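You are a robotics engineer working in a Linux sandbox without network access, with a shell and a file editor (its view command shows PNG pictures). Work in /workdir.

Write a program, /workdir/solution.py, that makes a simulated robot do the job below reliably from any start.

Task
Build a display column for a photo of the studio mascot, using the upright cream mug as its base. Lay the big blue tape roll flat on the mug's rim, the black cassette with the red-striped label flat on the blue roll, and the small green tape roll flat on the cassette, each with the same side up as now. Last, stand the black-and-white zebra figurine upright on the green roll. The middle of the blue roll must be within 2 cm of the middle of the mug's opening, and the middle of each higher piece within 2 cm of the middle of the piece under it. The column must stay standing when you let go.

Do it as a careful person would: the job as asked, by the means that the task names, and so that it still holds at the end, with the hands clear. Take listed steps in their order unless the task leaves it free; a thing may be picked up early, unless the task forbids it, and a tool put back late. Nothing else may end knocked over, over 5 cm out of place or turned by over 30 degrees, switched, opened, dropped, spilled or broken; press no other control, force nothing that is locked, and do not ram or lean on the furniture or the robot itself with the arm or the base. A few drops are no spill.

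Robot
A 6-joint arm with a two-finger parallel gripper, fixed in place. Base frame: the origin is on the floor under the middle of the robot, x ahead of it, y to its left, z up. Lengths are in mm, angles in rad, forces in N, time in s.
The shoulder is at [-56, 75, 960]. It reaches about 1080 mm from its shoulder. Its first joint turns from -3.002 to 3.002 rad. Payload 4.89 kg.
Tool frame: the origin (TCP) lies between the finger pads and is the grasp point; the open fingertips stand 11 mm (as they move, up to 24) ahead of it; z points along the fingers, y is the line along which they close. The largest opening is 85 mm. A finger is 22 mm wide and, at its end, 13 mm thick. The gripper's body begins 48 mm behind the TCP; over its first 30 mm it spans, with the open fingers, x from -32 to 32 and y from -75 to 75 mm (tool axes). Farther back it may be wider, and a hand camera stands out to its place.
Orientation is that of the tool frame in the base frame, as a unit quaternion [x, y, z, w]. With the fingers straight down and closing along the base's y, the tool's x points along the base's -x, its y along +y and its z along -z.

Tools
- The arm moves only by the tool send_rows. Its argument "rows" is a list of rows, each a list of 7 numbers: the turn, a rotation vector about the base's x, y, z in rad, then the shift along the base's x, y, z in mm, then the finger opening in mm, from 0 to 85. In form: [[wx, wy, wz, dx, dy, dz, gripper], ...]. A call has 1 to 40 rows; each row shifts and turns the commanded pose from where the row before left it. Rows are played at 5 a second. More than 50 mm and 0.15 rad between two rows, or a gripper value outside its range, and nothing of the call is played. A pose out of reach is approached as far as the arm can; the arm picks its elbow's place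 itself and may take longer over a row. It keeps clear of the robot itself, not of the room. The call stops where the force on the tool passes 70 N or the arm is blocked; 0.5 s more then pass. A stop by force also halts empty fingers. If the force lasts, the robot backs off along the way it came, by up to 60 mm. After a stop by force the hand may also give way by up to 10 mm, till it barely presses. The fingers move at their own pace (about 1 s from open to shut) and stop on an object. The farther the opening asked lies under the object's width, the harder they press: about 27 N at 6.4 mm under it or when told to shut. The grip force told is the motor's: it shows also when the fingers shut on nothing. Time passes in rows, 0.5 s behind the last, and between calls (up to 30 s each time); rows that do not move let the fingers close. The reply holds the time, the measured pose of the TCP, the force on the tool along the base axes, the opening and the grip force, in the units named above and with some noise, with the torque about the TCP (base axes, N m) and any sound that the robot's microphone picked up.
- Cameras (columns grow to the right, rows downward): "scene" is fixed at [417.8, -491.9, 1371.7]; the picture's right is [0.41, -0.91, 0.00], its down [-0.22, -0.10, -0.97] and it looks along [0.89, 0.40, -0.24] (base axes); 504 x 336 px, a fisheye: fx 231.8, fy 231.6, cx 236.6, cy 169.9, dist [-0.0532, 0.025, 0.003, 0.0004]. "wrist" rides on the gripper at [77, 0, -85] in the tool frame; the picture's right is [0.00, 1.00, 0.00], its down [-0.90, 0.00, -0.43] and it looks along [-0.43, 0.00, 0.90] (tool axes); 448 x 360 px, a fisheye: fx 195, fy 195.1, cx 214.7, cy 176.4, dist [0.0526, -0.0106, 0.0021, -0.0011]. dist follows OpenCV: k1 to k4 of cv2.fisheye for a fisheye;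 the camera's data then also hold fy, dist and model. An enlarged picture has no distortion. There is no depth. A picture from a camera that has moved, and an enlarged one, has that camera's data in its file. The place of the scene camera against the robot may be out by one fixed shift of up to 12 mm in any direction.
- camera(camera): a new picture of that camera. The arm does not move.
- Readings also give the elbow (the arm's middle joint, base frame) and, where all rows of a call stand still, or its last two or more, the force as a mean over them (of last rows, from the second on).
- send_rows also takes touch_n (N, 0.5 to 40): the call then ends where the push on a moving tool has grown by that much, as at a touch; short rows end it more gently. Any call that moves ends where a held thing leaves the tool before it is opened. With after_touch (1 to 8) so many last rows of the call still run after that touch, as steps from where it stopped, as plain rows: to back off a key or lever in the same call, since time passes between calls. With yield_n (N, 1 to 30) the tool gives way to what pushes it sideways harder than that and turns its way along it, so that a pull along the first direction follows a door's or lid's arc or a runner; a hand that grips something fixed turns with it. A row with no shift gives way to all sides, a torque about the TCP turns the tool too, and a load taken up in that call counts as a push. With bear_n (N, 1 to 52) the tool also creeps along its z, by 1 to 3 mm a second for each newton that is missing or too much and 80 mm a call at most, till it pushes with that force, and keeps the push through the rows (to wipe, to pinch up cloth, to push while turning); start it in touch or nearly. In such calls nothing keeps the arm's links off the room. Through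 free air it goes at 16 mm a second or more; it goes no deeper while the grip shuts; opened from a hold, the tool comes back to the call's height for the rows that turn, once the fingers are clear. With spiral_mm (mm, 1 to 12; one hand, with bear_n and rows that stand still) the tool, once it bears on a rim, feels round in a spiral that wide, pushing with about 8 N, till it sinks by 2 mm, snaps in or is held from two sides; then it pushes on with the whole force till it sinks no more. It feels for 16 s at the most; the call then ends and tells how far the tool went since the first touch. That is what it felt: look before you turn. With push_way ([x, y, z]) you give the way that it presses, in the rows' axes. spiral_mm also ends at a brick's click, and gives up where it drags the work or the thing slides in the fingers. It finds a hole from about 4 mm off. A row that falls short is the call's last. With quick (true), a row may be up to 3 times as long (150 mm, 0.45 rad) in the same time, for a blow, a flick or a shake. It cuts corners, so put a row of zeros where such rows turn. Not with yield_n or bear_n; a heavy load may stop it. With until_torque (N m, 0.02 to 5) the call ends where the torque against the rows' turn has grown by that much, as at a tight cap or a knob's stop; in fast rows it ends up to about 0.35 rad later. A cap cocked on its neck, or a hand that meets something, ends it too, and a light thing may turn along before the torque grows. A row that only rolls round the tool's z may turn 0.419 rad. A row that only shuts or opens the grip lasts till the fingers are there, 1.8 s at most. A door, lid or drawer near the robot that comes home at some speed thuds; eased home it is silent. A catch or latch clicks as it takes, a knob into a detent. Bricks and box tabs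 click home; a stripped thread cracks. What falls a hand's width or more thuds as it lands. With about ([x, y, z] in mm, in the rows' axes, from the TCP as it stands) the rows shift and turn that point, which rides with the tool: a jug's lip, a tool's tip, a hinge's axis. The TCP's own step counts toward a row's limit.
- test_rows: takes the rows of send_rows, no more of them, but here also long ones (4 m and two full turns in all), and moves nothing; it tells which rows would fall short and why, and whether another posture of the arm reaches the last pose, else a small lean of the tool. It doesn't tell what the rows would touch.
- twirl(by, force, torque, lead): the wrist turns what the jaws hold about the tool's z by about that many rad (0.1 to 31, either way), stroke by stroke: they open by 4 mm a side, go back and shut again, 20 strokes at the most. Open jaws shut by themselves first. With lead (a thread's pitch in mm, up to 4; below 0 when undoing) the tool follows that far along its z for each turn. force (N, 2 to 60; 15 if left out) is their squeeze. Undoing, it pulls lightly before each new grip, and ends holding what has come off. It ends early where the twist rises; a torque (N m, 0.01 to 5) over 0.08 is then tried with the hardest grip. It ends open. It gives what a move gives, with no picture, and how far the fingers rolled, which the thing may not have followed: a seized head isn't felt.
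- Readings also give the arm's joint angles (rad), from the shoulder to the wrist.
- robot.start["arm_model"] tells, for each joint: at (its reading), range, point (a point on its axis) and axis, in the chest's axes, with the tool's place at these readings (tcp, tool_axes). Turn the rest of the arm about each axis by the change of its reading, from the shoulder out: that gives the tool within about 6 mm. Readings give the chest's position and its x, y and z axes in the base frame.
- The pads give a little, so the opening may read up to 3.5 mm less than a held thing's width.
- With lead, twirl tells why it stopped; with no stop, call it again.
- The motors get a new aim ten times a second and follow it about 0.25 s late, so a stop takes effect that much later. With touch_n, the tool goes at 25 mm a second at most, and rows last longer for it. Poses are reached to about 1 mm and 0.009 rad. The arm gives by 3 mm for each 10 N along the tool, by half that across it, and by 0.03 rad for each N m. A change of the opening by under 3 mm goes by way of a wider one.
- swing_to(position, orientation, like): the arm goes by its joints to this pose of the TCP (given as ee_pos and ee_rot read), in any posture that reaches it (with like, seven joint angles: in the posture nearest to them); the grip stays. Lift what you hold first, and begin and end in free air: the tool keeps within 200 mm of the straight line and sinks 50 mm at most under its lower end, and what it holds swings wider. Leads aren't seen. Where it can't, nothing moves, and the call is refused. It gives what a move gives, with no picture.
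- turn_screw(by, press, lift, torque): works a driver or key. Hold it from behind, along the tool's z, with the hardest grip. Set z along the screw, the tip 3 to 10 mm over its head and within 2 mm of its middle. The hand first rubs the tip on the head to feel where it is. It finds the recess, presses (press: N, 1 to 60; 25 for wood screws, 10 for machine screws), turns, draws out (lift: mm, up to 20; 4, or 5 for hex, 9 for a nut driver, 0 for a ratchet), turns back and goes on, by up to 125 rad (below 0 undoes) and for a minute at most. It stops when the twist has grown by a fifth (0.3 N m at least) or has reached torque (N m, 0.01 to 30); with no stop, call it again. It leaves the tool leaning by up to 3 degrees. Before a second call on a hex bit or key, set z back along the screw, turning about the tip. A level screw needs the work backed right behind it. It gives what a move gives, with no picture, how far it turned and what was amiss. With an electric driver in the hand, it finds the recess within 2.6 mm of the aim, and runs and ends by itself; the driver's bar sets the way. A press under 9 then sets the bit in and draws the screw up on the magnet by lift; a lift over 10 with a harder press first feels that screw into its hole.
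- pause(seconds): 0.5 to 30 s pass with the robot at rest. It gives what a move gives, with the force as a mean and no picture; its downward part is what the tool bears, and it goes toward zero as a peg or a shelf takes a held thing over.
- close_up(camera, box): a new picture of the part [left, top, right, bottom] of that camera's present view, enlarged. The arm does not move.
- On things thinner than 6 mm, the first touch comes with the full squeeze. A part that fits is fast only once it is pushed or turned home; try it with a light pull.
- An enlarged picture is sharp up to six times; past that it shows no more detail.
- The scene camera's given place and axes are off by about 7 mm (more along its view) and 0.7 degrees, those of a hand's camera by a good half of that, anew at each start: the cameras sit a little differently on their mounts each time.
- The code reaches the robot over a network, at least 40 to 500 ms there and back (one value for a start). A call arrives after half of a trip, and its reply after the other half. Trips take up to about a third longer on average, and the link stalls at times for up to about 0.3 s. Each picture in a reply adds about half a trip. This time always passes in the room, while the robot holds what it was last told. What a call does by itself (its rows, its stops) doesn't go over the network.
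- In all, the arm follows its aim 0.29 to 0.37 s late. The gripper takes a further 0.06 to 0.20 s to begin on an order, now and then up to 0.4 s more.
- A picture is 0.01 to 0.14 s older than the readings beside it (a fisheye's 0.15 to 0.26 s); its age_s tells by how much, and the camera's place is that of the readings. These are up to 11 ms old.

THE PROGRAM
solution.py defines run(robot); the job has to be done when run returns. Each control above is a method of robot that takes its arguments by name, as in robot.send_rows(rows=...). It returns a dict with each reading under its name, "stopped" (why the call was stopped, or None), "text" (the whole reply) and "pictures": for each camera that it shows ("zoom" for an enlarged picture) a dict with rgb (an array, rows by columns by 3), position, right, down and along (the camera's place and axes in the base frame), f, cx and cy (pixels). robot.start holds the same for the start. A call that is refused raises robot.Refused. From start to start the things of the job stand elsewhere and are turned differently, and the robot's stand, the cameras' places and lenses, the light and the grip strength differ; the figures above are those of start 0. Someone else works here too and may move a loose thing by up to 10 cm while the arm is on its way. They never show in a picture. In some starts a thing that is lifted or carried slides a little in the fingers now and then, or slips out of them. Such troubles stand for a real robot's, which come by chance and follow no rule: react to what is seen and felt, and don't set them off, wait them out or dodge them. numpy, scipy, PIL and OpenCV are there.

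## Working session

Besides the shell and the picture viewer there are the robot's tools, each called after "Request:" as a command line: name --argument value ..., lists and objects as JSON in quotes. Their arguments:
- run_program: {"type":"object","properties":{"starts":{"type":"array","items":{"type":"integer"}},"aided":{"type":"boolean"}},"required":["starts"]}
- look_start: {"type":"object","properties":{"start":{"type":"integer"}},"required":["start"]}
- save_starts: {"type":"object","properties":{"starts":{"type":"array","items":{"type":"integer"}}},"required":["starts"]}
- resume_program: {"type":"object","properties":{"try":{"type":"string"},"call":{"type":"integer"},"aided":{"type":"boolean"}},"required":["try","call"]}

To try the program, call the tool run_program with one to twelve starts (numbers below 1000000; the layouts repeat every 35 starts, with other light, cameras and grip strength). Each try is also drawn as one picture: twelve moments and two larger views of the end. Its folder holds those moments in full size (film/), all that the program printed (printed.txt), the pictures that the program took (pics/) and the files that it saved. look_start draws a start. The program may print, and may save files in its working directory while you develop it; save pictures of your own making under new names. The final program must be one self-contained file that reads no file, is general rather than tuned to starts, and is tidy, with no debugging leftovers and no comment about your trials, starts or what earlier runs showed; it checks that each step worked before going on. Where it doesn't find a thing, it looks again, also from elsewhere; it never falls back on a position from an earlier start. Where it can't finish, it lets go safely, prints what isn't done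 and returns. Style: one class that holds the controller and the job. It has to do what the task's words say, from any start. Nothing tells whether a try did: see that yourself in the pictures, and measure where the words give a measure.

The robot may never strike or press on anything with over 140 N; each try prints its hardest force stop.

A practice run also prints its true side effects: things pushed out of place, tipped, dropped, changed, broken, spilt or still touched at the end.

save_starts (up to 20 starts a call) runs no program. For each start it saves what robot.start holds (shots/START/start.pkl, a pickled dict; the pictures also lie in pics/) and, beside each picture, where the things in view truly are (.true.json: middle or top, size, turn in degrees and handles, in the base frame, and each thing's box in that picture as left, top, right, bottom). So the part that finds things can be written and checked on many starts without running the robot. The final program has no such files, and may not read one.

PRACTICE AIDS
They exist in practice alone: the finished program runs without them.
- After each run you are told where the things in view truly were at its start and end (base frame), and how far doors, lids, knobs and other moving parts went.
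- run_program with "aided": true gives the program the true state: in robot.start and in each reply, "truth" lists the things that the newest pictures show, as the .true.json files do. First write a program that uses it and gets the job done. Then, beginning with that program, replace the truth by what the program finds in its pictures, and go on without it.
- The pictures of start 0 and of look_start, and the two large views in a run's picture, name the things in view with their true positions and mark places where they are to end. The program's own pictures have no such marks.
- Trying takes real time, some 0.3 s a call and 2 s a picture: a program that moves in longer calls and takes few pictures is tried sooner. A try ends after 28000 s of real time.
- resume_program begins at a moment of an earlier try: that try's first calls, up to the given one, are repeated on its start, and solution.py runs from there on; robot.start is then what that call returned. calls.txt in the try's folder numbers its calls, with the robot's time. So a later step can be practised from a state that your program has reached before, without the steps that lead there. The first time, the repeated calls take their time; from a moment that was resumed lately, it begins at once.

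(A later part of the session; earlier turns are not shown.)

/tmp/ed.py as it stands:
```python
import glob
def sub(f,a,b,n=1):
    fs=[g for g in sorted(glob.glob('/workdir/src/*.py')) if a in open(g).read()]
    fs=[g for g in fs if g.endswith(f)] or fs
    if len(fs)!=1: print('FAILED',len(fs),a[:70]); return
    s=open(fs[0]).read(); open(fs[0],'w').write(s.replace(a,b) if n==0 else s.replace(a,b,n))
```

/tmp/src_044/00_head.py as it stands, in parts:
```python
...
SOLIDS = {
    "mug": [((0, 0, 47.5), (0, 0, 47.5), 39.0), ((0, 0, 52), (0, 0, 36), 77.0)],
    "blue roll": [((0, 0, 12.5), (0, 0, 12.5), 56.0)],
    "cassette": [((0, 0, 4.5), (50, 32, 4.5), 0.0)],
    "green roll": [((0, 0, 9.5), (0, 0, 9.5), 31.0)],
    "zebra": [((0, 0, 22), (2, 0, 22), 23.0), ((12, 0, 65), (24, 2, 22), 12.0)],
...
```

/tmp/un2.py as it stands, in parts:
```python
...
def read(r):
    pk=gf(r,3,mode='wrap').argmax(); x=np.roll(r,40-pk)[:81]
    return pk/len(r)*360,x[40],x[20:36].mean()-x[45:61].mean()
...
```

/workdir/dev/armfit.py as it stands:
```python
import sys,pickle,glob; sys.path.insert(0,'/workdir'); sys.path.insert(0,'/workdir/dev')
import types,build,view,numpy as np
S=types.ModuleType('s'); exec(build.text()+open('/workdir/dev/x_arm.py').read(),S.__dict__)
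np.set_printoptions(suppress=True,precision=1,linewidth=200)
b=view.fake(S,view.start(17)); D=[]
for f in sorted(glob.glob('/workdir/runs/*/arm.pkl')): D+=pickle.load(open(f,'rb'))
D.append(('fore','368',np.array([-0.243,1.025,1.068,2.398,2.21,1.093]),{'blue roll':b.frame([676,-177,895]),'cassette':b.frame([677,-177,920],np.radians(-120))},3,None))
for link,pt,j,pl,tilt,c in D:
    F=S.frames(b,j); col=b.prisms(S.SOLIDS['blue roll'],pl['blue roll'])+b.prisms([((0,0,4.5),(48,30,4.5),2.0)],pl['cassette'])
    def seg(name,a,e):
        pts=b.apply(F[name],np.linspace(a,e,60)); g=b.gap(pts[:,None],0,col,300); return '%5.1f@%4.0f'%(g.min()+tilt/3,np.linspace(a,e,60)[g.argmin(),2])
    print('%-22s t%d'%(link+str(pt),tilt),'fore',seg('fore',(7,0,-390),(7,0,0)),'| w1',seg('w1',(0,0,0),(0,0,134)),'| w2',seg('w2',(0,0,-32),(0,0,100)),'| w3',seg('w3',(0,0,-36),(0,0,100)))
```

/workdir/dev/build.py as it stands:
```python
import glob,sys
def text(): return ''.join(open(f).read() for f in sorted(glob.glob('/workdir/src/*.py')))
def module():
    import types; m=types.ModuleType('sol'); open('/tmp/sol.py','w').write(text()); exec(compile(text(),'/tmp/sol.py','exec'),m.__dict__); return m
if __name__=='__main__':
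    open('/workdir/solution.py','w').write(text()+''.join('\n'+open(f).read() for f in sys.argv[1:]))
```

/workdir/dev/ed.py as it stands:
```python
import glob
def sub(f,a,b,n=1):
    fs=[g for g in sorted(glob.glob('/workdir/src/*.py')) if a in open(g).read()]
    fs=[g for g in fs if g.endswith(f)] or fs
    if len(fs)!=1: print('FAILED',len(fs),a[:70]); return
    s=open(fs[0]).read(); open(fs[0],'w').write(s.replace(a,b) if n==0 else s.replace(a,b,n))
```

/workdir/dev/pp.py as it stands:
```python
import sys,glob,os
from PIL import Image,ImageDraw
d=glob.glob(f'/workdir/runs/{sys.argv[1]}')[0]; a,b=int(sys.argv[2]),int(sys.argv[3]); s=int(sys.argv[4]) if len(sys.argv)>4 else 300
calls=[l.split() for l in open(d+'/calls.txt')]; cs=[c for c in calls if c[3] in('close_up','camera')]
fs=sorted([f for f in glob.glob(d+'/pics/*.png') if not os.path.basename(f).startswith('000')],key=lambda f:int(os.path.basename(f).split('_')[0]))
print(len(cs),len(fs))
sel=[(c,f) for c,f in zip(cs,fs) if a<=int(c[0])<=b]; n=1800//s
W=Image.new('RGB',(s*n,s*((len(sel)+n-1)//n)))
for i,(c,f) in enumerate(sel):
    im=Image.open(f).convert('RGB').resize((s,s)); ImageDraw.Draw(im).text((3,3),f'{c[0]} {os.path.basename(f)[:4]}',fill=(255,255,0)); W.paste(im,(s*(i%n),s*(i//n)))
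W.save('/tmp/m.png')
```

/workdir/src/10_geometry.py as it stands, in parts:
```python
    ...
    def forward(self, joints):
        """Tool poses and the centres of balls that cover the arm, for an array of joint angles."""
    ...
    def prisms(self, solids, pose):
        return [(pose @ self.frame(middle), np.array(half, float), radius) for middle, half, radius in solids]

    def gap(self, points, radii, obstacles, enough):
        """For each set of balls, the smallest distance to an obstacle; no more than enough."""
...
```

```bash
cd /workdir/dev; cat mc.py; cp -r ../src /tmp/src_044; python3 - <<'E'
from ed import sub
sub('', """        balls += [(elbow + 7 * beside + k * (wrist - elbow), 46) for k in np.linspace(0.15, 1, 10)]
        balls += [(wrist + k * beside, 46) for k in (-25, 40, 70, 100)]
        balls += [(knuckle + k * link, 45) for k in (-32, 0, 33, 66)]
""", """        balls += [(elbow + 7 * beside + k * (wrist - elbow), 62) for k in np.linspace(0.15, 1.01, 10)]
        balls += [(wrist + k * beside - 15 * link, 58) for k in (70, 100, 130)]
        balls += [(knuckle + k * link, 45) for k in (33, 66)]
""")
E
python3 build.py; python3 - <<'E'
import sys; sys.argv=['x']
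exec(open('/workdir/dev/armfit.py').read().split('for link,pt,j')[0])
for link,pt,j,pl,tilt,c in D:
    col=b.prisms(S.SOLIDS['blue roll'],pl['blue roll'])+b.prisms(S.SOLIDS['cassette'],pl['cassette']); _,B,r=b.forward(j[None])
    print(link,pt,tilt,round(b.gap(B,r,col,99)[0]+tilt/3,1),end=' | ')
E
```

```text
"""Dry runs with one thing moved at random. usage: mc.py NAME SEED0 COUNT"""
import sys; sys.path.insert(0,'/workdir/dev')
from dry import *
import dry as DR
GOOD=[s for s in range(35) if s not in(1,2,6,8,13,22,29)]
def homes():
    try: return pickle.load(open('/tmp/homes.pkl','rb'))
    except: pass
    H={}
    for d in sorted(glob.glob('/workdir/runs/0*/log.pkl')):
        s=int(d.split('start')[1].split('/')[0])%35
        try: recs=pickle.load(open(d,'rb'))[1]
        except: continue
        for r in recs[:8]:
            if 'truth' in r and not r.get('held') and len(r.get('column',[0,0]))==1 and 'green roll' in r['truth']: H.setdefault(s,truepose(r['truth']['green roll']))
    pickle.dump(H,open('/tmp/homes.pkl','wb')); return H
H=homes()
def mover(name,seed):
    def move(b,D,T):
        rng=np.random.default_rng(seed); s=GOOD[seed%28]
        if s in H and 'green roll' not in truths(s): T['green roll']=H[s]
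        b.desk=D; b.places={n:T[n] for n in S.ORDER[:4]}
        for _ in range(500):
            a=rng.uniform(0,7); P=b.shifted(T[name],rng.uniform(40,100)*np.array([np.cos(a),np.sin(a),0]))
            pts=b.apply(P,b.outline(name,levels=(-.8,0,1))); L=b.apply(np.linalg.inv(D),pts)
            others=[o for n in S.ORDER[:4] if n!=name for o in b.prisms(S.SOLIDS[n][:1],T[n])]+b.obstacles(['desk',*S.ORDER])
            if b.gap(pts[None],0,others,20)[0]>10 and L[:,0].min()>5 and L[:,1].max()<-5: break
        else: P=T[name]
        print(seed,name,(np.linalg.inv(D)@T[name])[:2,3].round(),'>',(np.linalg.inv(D)@P)[:2,3].round(),end=' ')
        T[name]=P; b.desk=None; b.places={}; b.carry_beside0=1
    return move
if __name__=='__main__':
    name=[n for n in S.ORDER if n.startswith(sys.argv[1])][0]
    for seed in range(int(sys.argv[2]),int(sys.argv[2])+int(sys.argv[3])): dry(GOOD[seed%28],mover(name,seed))
fore (7, 0, 0) 7 1.4 | fore (7, 0, -60) 1 -5.1 | fore (-25, 0, 0) 0 4.5 | fore (-45, 0, 0) 1 -7.4 | fore (7, 0, 30) 1 -0.3 | w1 (0, 0, 75) 7 0.1 | w2 (0, 0, 45) 0 -6.3 | w2 (0, 0, 45) 9 -6.8 | w3 (0, 0, -45) 5 -3.7 | w3 (0, 0, -45) 4 -1.3 | w3 (0, 0, 0) 2 -4.4 | w3 (0, 0, 50) 0 -5.9 | w3 (0, 0, 50) 2 -5.0 | w1 (0, 0, 110) 1 -1.8 | w1 (0, 0, 134) 2 -1.0 | w1 (0, 0, 134) 4 -1.6 | w1 (0, 0, 160) 14 3.5 | w1 (0, 0, 175) 6 -4.3 | w1 (-40, 0, 134) 1 -0.6 | w1 (-40, 0, 134) 2 -1.1 | w1 (30, 0, 134) 0 -1.2 | w1 (45, 0, 134) 2 -6.9 | w1 (0, 30, 134) 1 0.2 | w1 (0, -30, 134) 3 -1.3 | fore 368 3 -2.7 | 
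```

```bash
cd /workdir/dev; (OMP_NUM_THREADS=1 timeout 560 python3 dry.py $(seq 0 2 34) > /tmp/d0.txt 2>&1 &  OMP_NUM_THREADS=1 timeout 560 python3 dry.py $(seq 1 2 34) > /tmp/d1.txt 2>&1; wait); sort -n /tmp/d0.txt /tmp/d1.txt | sed -E 's/\[[^]]*\]>\[[^]]*\] top[0-9]+ col(\[[^]]*\])? \| //g' | cut -c1-230
```

```text
0 | blue t0 | cass t0 | pull | gree t0 | scan401 | zebr t65 w44 h-65 d12 | The column stands. | sim261 cpu50
1 | blue t0 | cass t0 | pull | gree t0 | scan402 | Stopped: the zebra is out of the arm's reach, 1269 mm from t | sim195 cpu41
2 | blue t0 | cass t0 | pull | gree t0 | scan402 | Stopped: the zebra is out of the arm's reach, 1175 mm from t | sim197 cpu41
3 | blue t0 | cass t0 | gree t17 | scan399 | zebr t65 w44 h-65 d12 | The column stands. | sim209 cpu43
4 | blue t0 | cass t11 | pull | gree t0 | scan396 | zebr t65 w44 h-65 d12 | The column stands. | sim235 cpu47
5 | blue t0 | cass t11 | pull | gree t0 | scan401 | zebr t65 w44 h-70 d12 | The column stands. | sim238 cpu48
6 | blue t0 | cass t17 | pull | gree t0 | scan403 | Stopped: the zebra is out of the arm's reach, 1289 mm from t | sim197 cpu41
7 | blue t0 | cass t0 | gree t0 | scan401 | zebr t65 w44 h-65 d12 | The column stands. | sim202 cpu46
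8 | blue t0 | cass t0 | pull | gree t0 | scan396 | Stopped: the zebra is out of the arm's reach, 1142 mm from t | sim219 cpu33
9 | blue t0 | cass t0 | pull | gree t0 | scan377 | zebr t65 w44 h-65 d12 | The column stands. | sim231 cpu50
10 | blue t0 | cass t0 | gree t29 | scan401 | zebr t65 w44 h-65 d12 | The column stands. | sim214 cpu42
11 | blue t0 | cass t0 | gree t23 | scan401 | zebr t65 w44 h-65 d12 | The column stands. | sim210 cpu48
12 | blue t0 | cass t0 | pull | gree t0 | scan399 | NOROUTE | zebr t65 w44 h-15 d9 | The column stands. | sim270 cpu56
13 | blue t0 | cass t0 | pull | gree t0 | scan404 | Stopped: the zebra is out of the arm's reach, 1269 mm from t | sim200 cpu55
14 | blue t0 | cass t0 | gree t0 | scan401 | zebr t65 w44 h-65 d12 | The column stands. | sim205 cpu55
15 | blue t0 | cass t0 | pull | gree t0 | scan401 | zebr t65 w44 h-65 d12 | The column stands. | sim227 cpu59
16 | blue t0 | cass t0 | gree t23 | scan401 | zebr t65 w44 h-65 d12 | The column stands. | sim205 cpu51
17 | blue t0 | cass t0 | pull | gree t0 | scan401 | zebr t65 w44 h-80 d12 | The column stands. | sim236 cpu46
18 | blue t0 | cass t0 | pull | gree t0 | scan375 | zebr t65 w44 h-65 d12 | The column stands. | sim231 cpu57
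19 | blue t0 | cass t0 | pull | gree t0 | scan400 | zebr t65 w44 h-100 d7 | The column stands. | sim260 cpu49
20 | blue t0 | cass t0 | gree t0 | scan390 | zebr t65 w44 h-65 d12 | The column stands. | sim205 cpu44
21 | blue t0 | cass t0 | pull | gree t0 | scan400 | zebr t72 w44 h-120 d5 | The column stands. | sim257 cpu44
```

```bash
cd /workdir/dev; (OMP_NUM_THREADS=1 timeout 560 python3 dry.py $(seq 22 2 34) > /tmp/d0.txt 2>&1 &  OMP_NUM_THREADS=1 timeout 560 python3 dry.py $(seq 23 2 34) > /tmp/d1.txt 2>&1; wait); sort -n /tmp/d0.txt /tmp/d1.txt | sed -E 's/\[[^]]*\]>\[[^]]*\] top[0-9]+ col(\[[^]]*\])? \| //g' | cut -c1-230; python3 pp.py 051_start363 108 160 300
```

```text
22 | blue t0 | cass t0 | pull | gree t0 | scan483 | Stopped: the zebra is out of the arm's reach, 1369 mm from t | sim226 cpu42
23 | blue t0 | cass t0 | pull | gree t0 | scan400 | zebr t65 w44 h-65 d12 | The column stands. | sim264 cpu52
24 | blue t0 | cass t0 | gree t6 | scan399 | zebr t65 w44 h-65 d12 | The column stands. | sim207 cpu44
25 | blue t0 | cass t11 | pull | gree t11 | scan401 | zebr t65 w44 h-80 d12 | The column stands. | sim276 cpu40
26 | blue t0 | cass t0 | gree t17 | scan401 | zebr t65 w44 h-65 d12 | The column stands. | sim210 cpu38
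27 | blue t0 | cass t0 | pull | gree t0 | scan398 | zebr t65 w44 h-90 d12 | The column stands. | sim267 cpu43
28 | blue t0 | cass t0 | gree t0 | scan401 | zebr t65 w44 h-65 d12 | The column stands. | sim206 cpu35
29 | blue t0 | cass t0 | pull | gree t0 | scan482 | Stopped: the zebra is out of the arm's reach, 1308 mm from t | sim187 cpu34
30 | blue t0 | cass t0 | pull | gree t0 | scan400 | zebr t65 w44 h-65 d12 | The column stands. | sim262 cpu39
31 | blue t0 | cass t0 | gree t23 | scan399 | zebr t65 w44 h-65 d12 | The column stands. | sim205 cpu36
32 | blue t0 | cass t0 | gree t40 | scan400 | zebr t65 w44 h-65 d12 | The column stands. | sim208 cpu30
33 | blue t0 | cass t0 | pull | gree t0 | scan396 | zebr t65 w44 h-65 d12 | The column stands. | sim225 cpu39
34 | blue t0 | cass t0 | pull | gree t0 | scan386 | zebr t65 w44 h-65 d12 | The column stands. | sim268 cpu42
85 85
```

View /tmp/m.png

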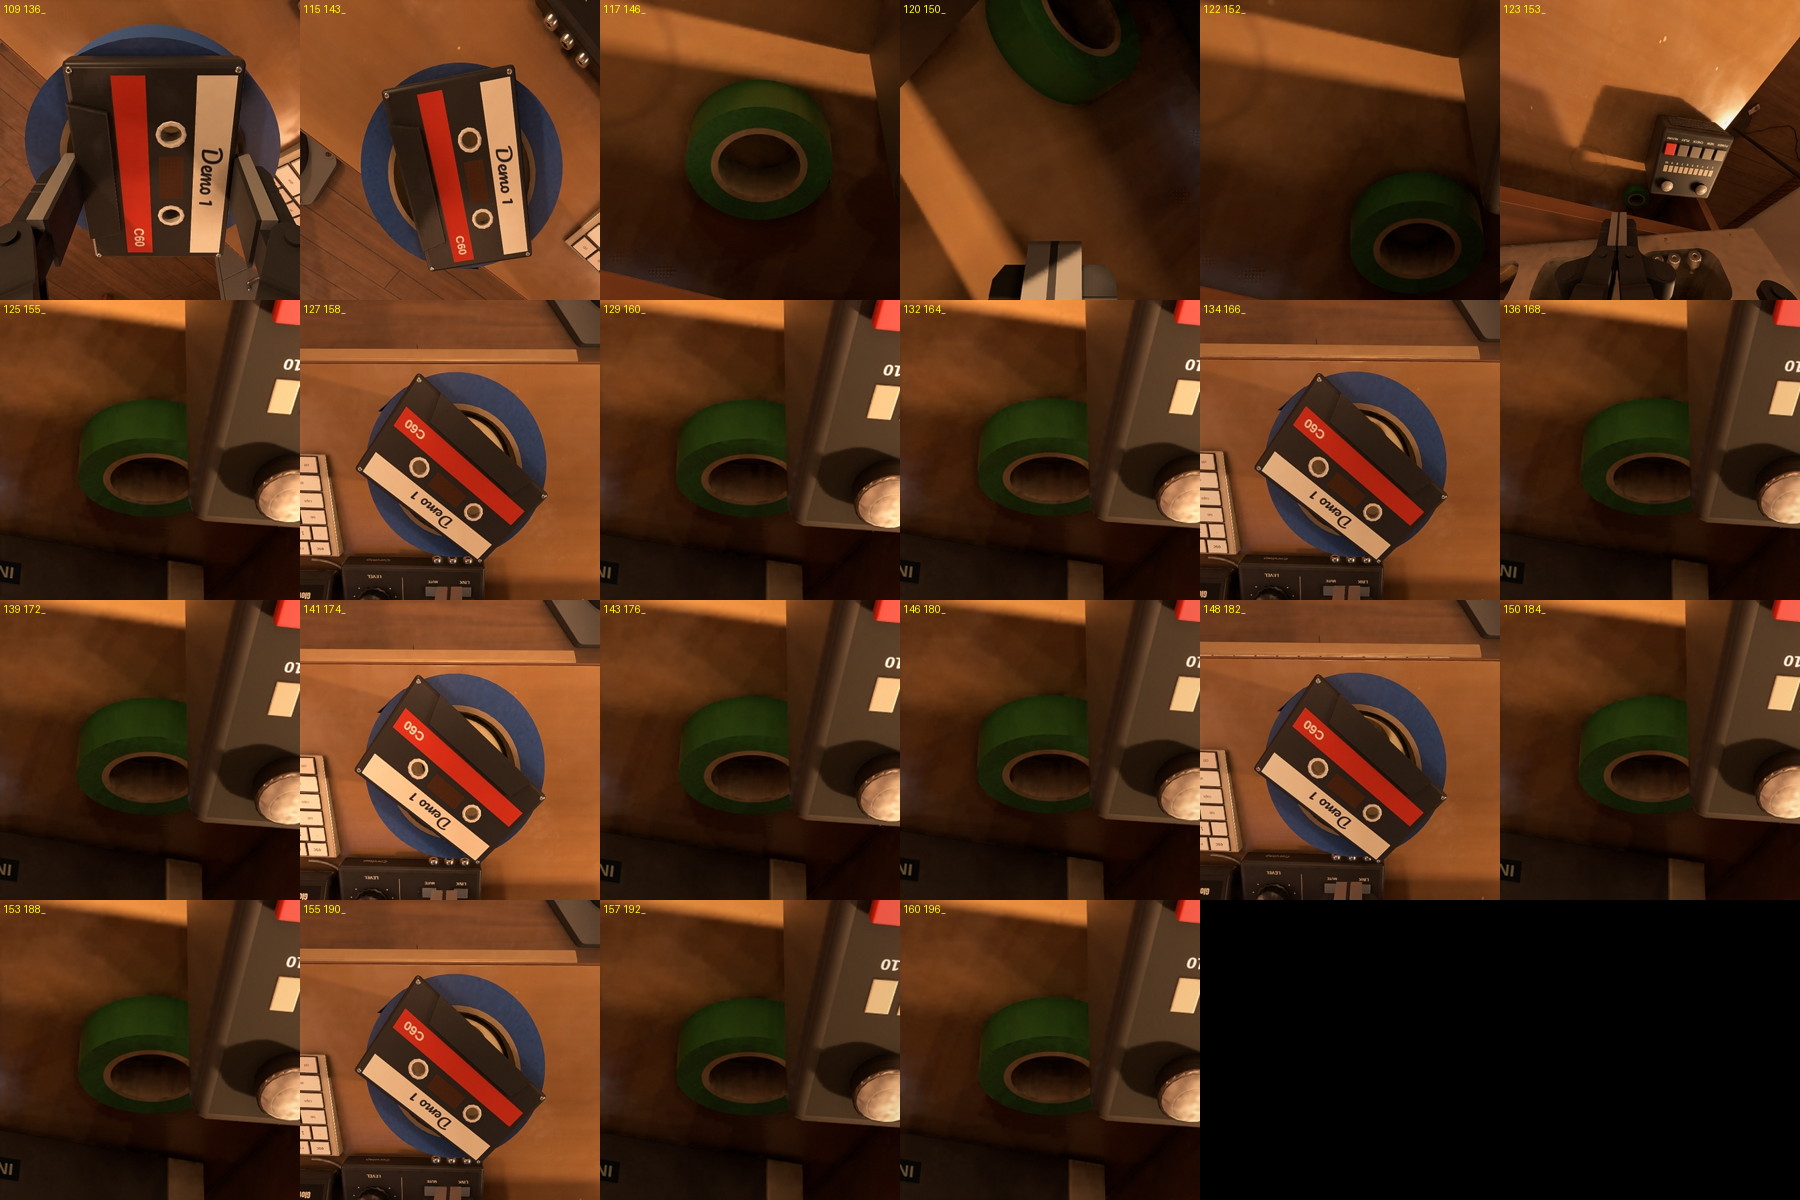

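```bash
cd /workdir && ls && ls dev src 2>/dev/null; ls dev/src 2>/dev/null; wc -l solution.py; cat dev/build.py
```

```text
__pycache__
dev
pics
pose.pkl
runs
shots
solution.py
src
start0
tab.py
tab.txt
tab2.py
tab3.py
dev:
__pycache__
a.py
armfit.py
b.py
build.py
drops.py
dry.py
ed.py
explib.py
fin.py
mc.py
moved.py
off.py
pp.py
res.sh
room.py
show.py
slides.py
stats.py
summ.py
tr.sh
v.py
view.py
x_arm.py
x_desk.py
x_drop.py
x_end.py
x_flip.py
x_log.py
x_main.py
x_mast.py
x_res.py
zh.py
zs.py

src:
00_head.py
10_geometry.py
20_motion.py
30_camera.py
40_marks.py
50_finding.py
55_looking.py
60_handling.py
70_job.py
1623 solution.py
import glob,sys
def text(): return ''.join(open(f).read() for f in sorted(glob.glob('/workdir/src/*.py')))
def module():
    import types; m=types.ModuleType('sol'); open('/tmp/sol.py','w').write(text()); exec(compile(text(),'/tmp/sol.py','exec'),m.__dict__); return m
if __name__=='__main__':
    open('/workdir/solution.py','w').write(text()+''.join('\n'+open(f).read() for f in sys.argv[1:]))
```

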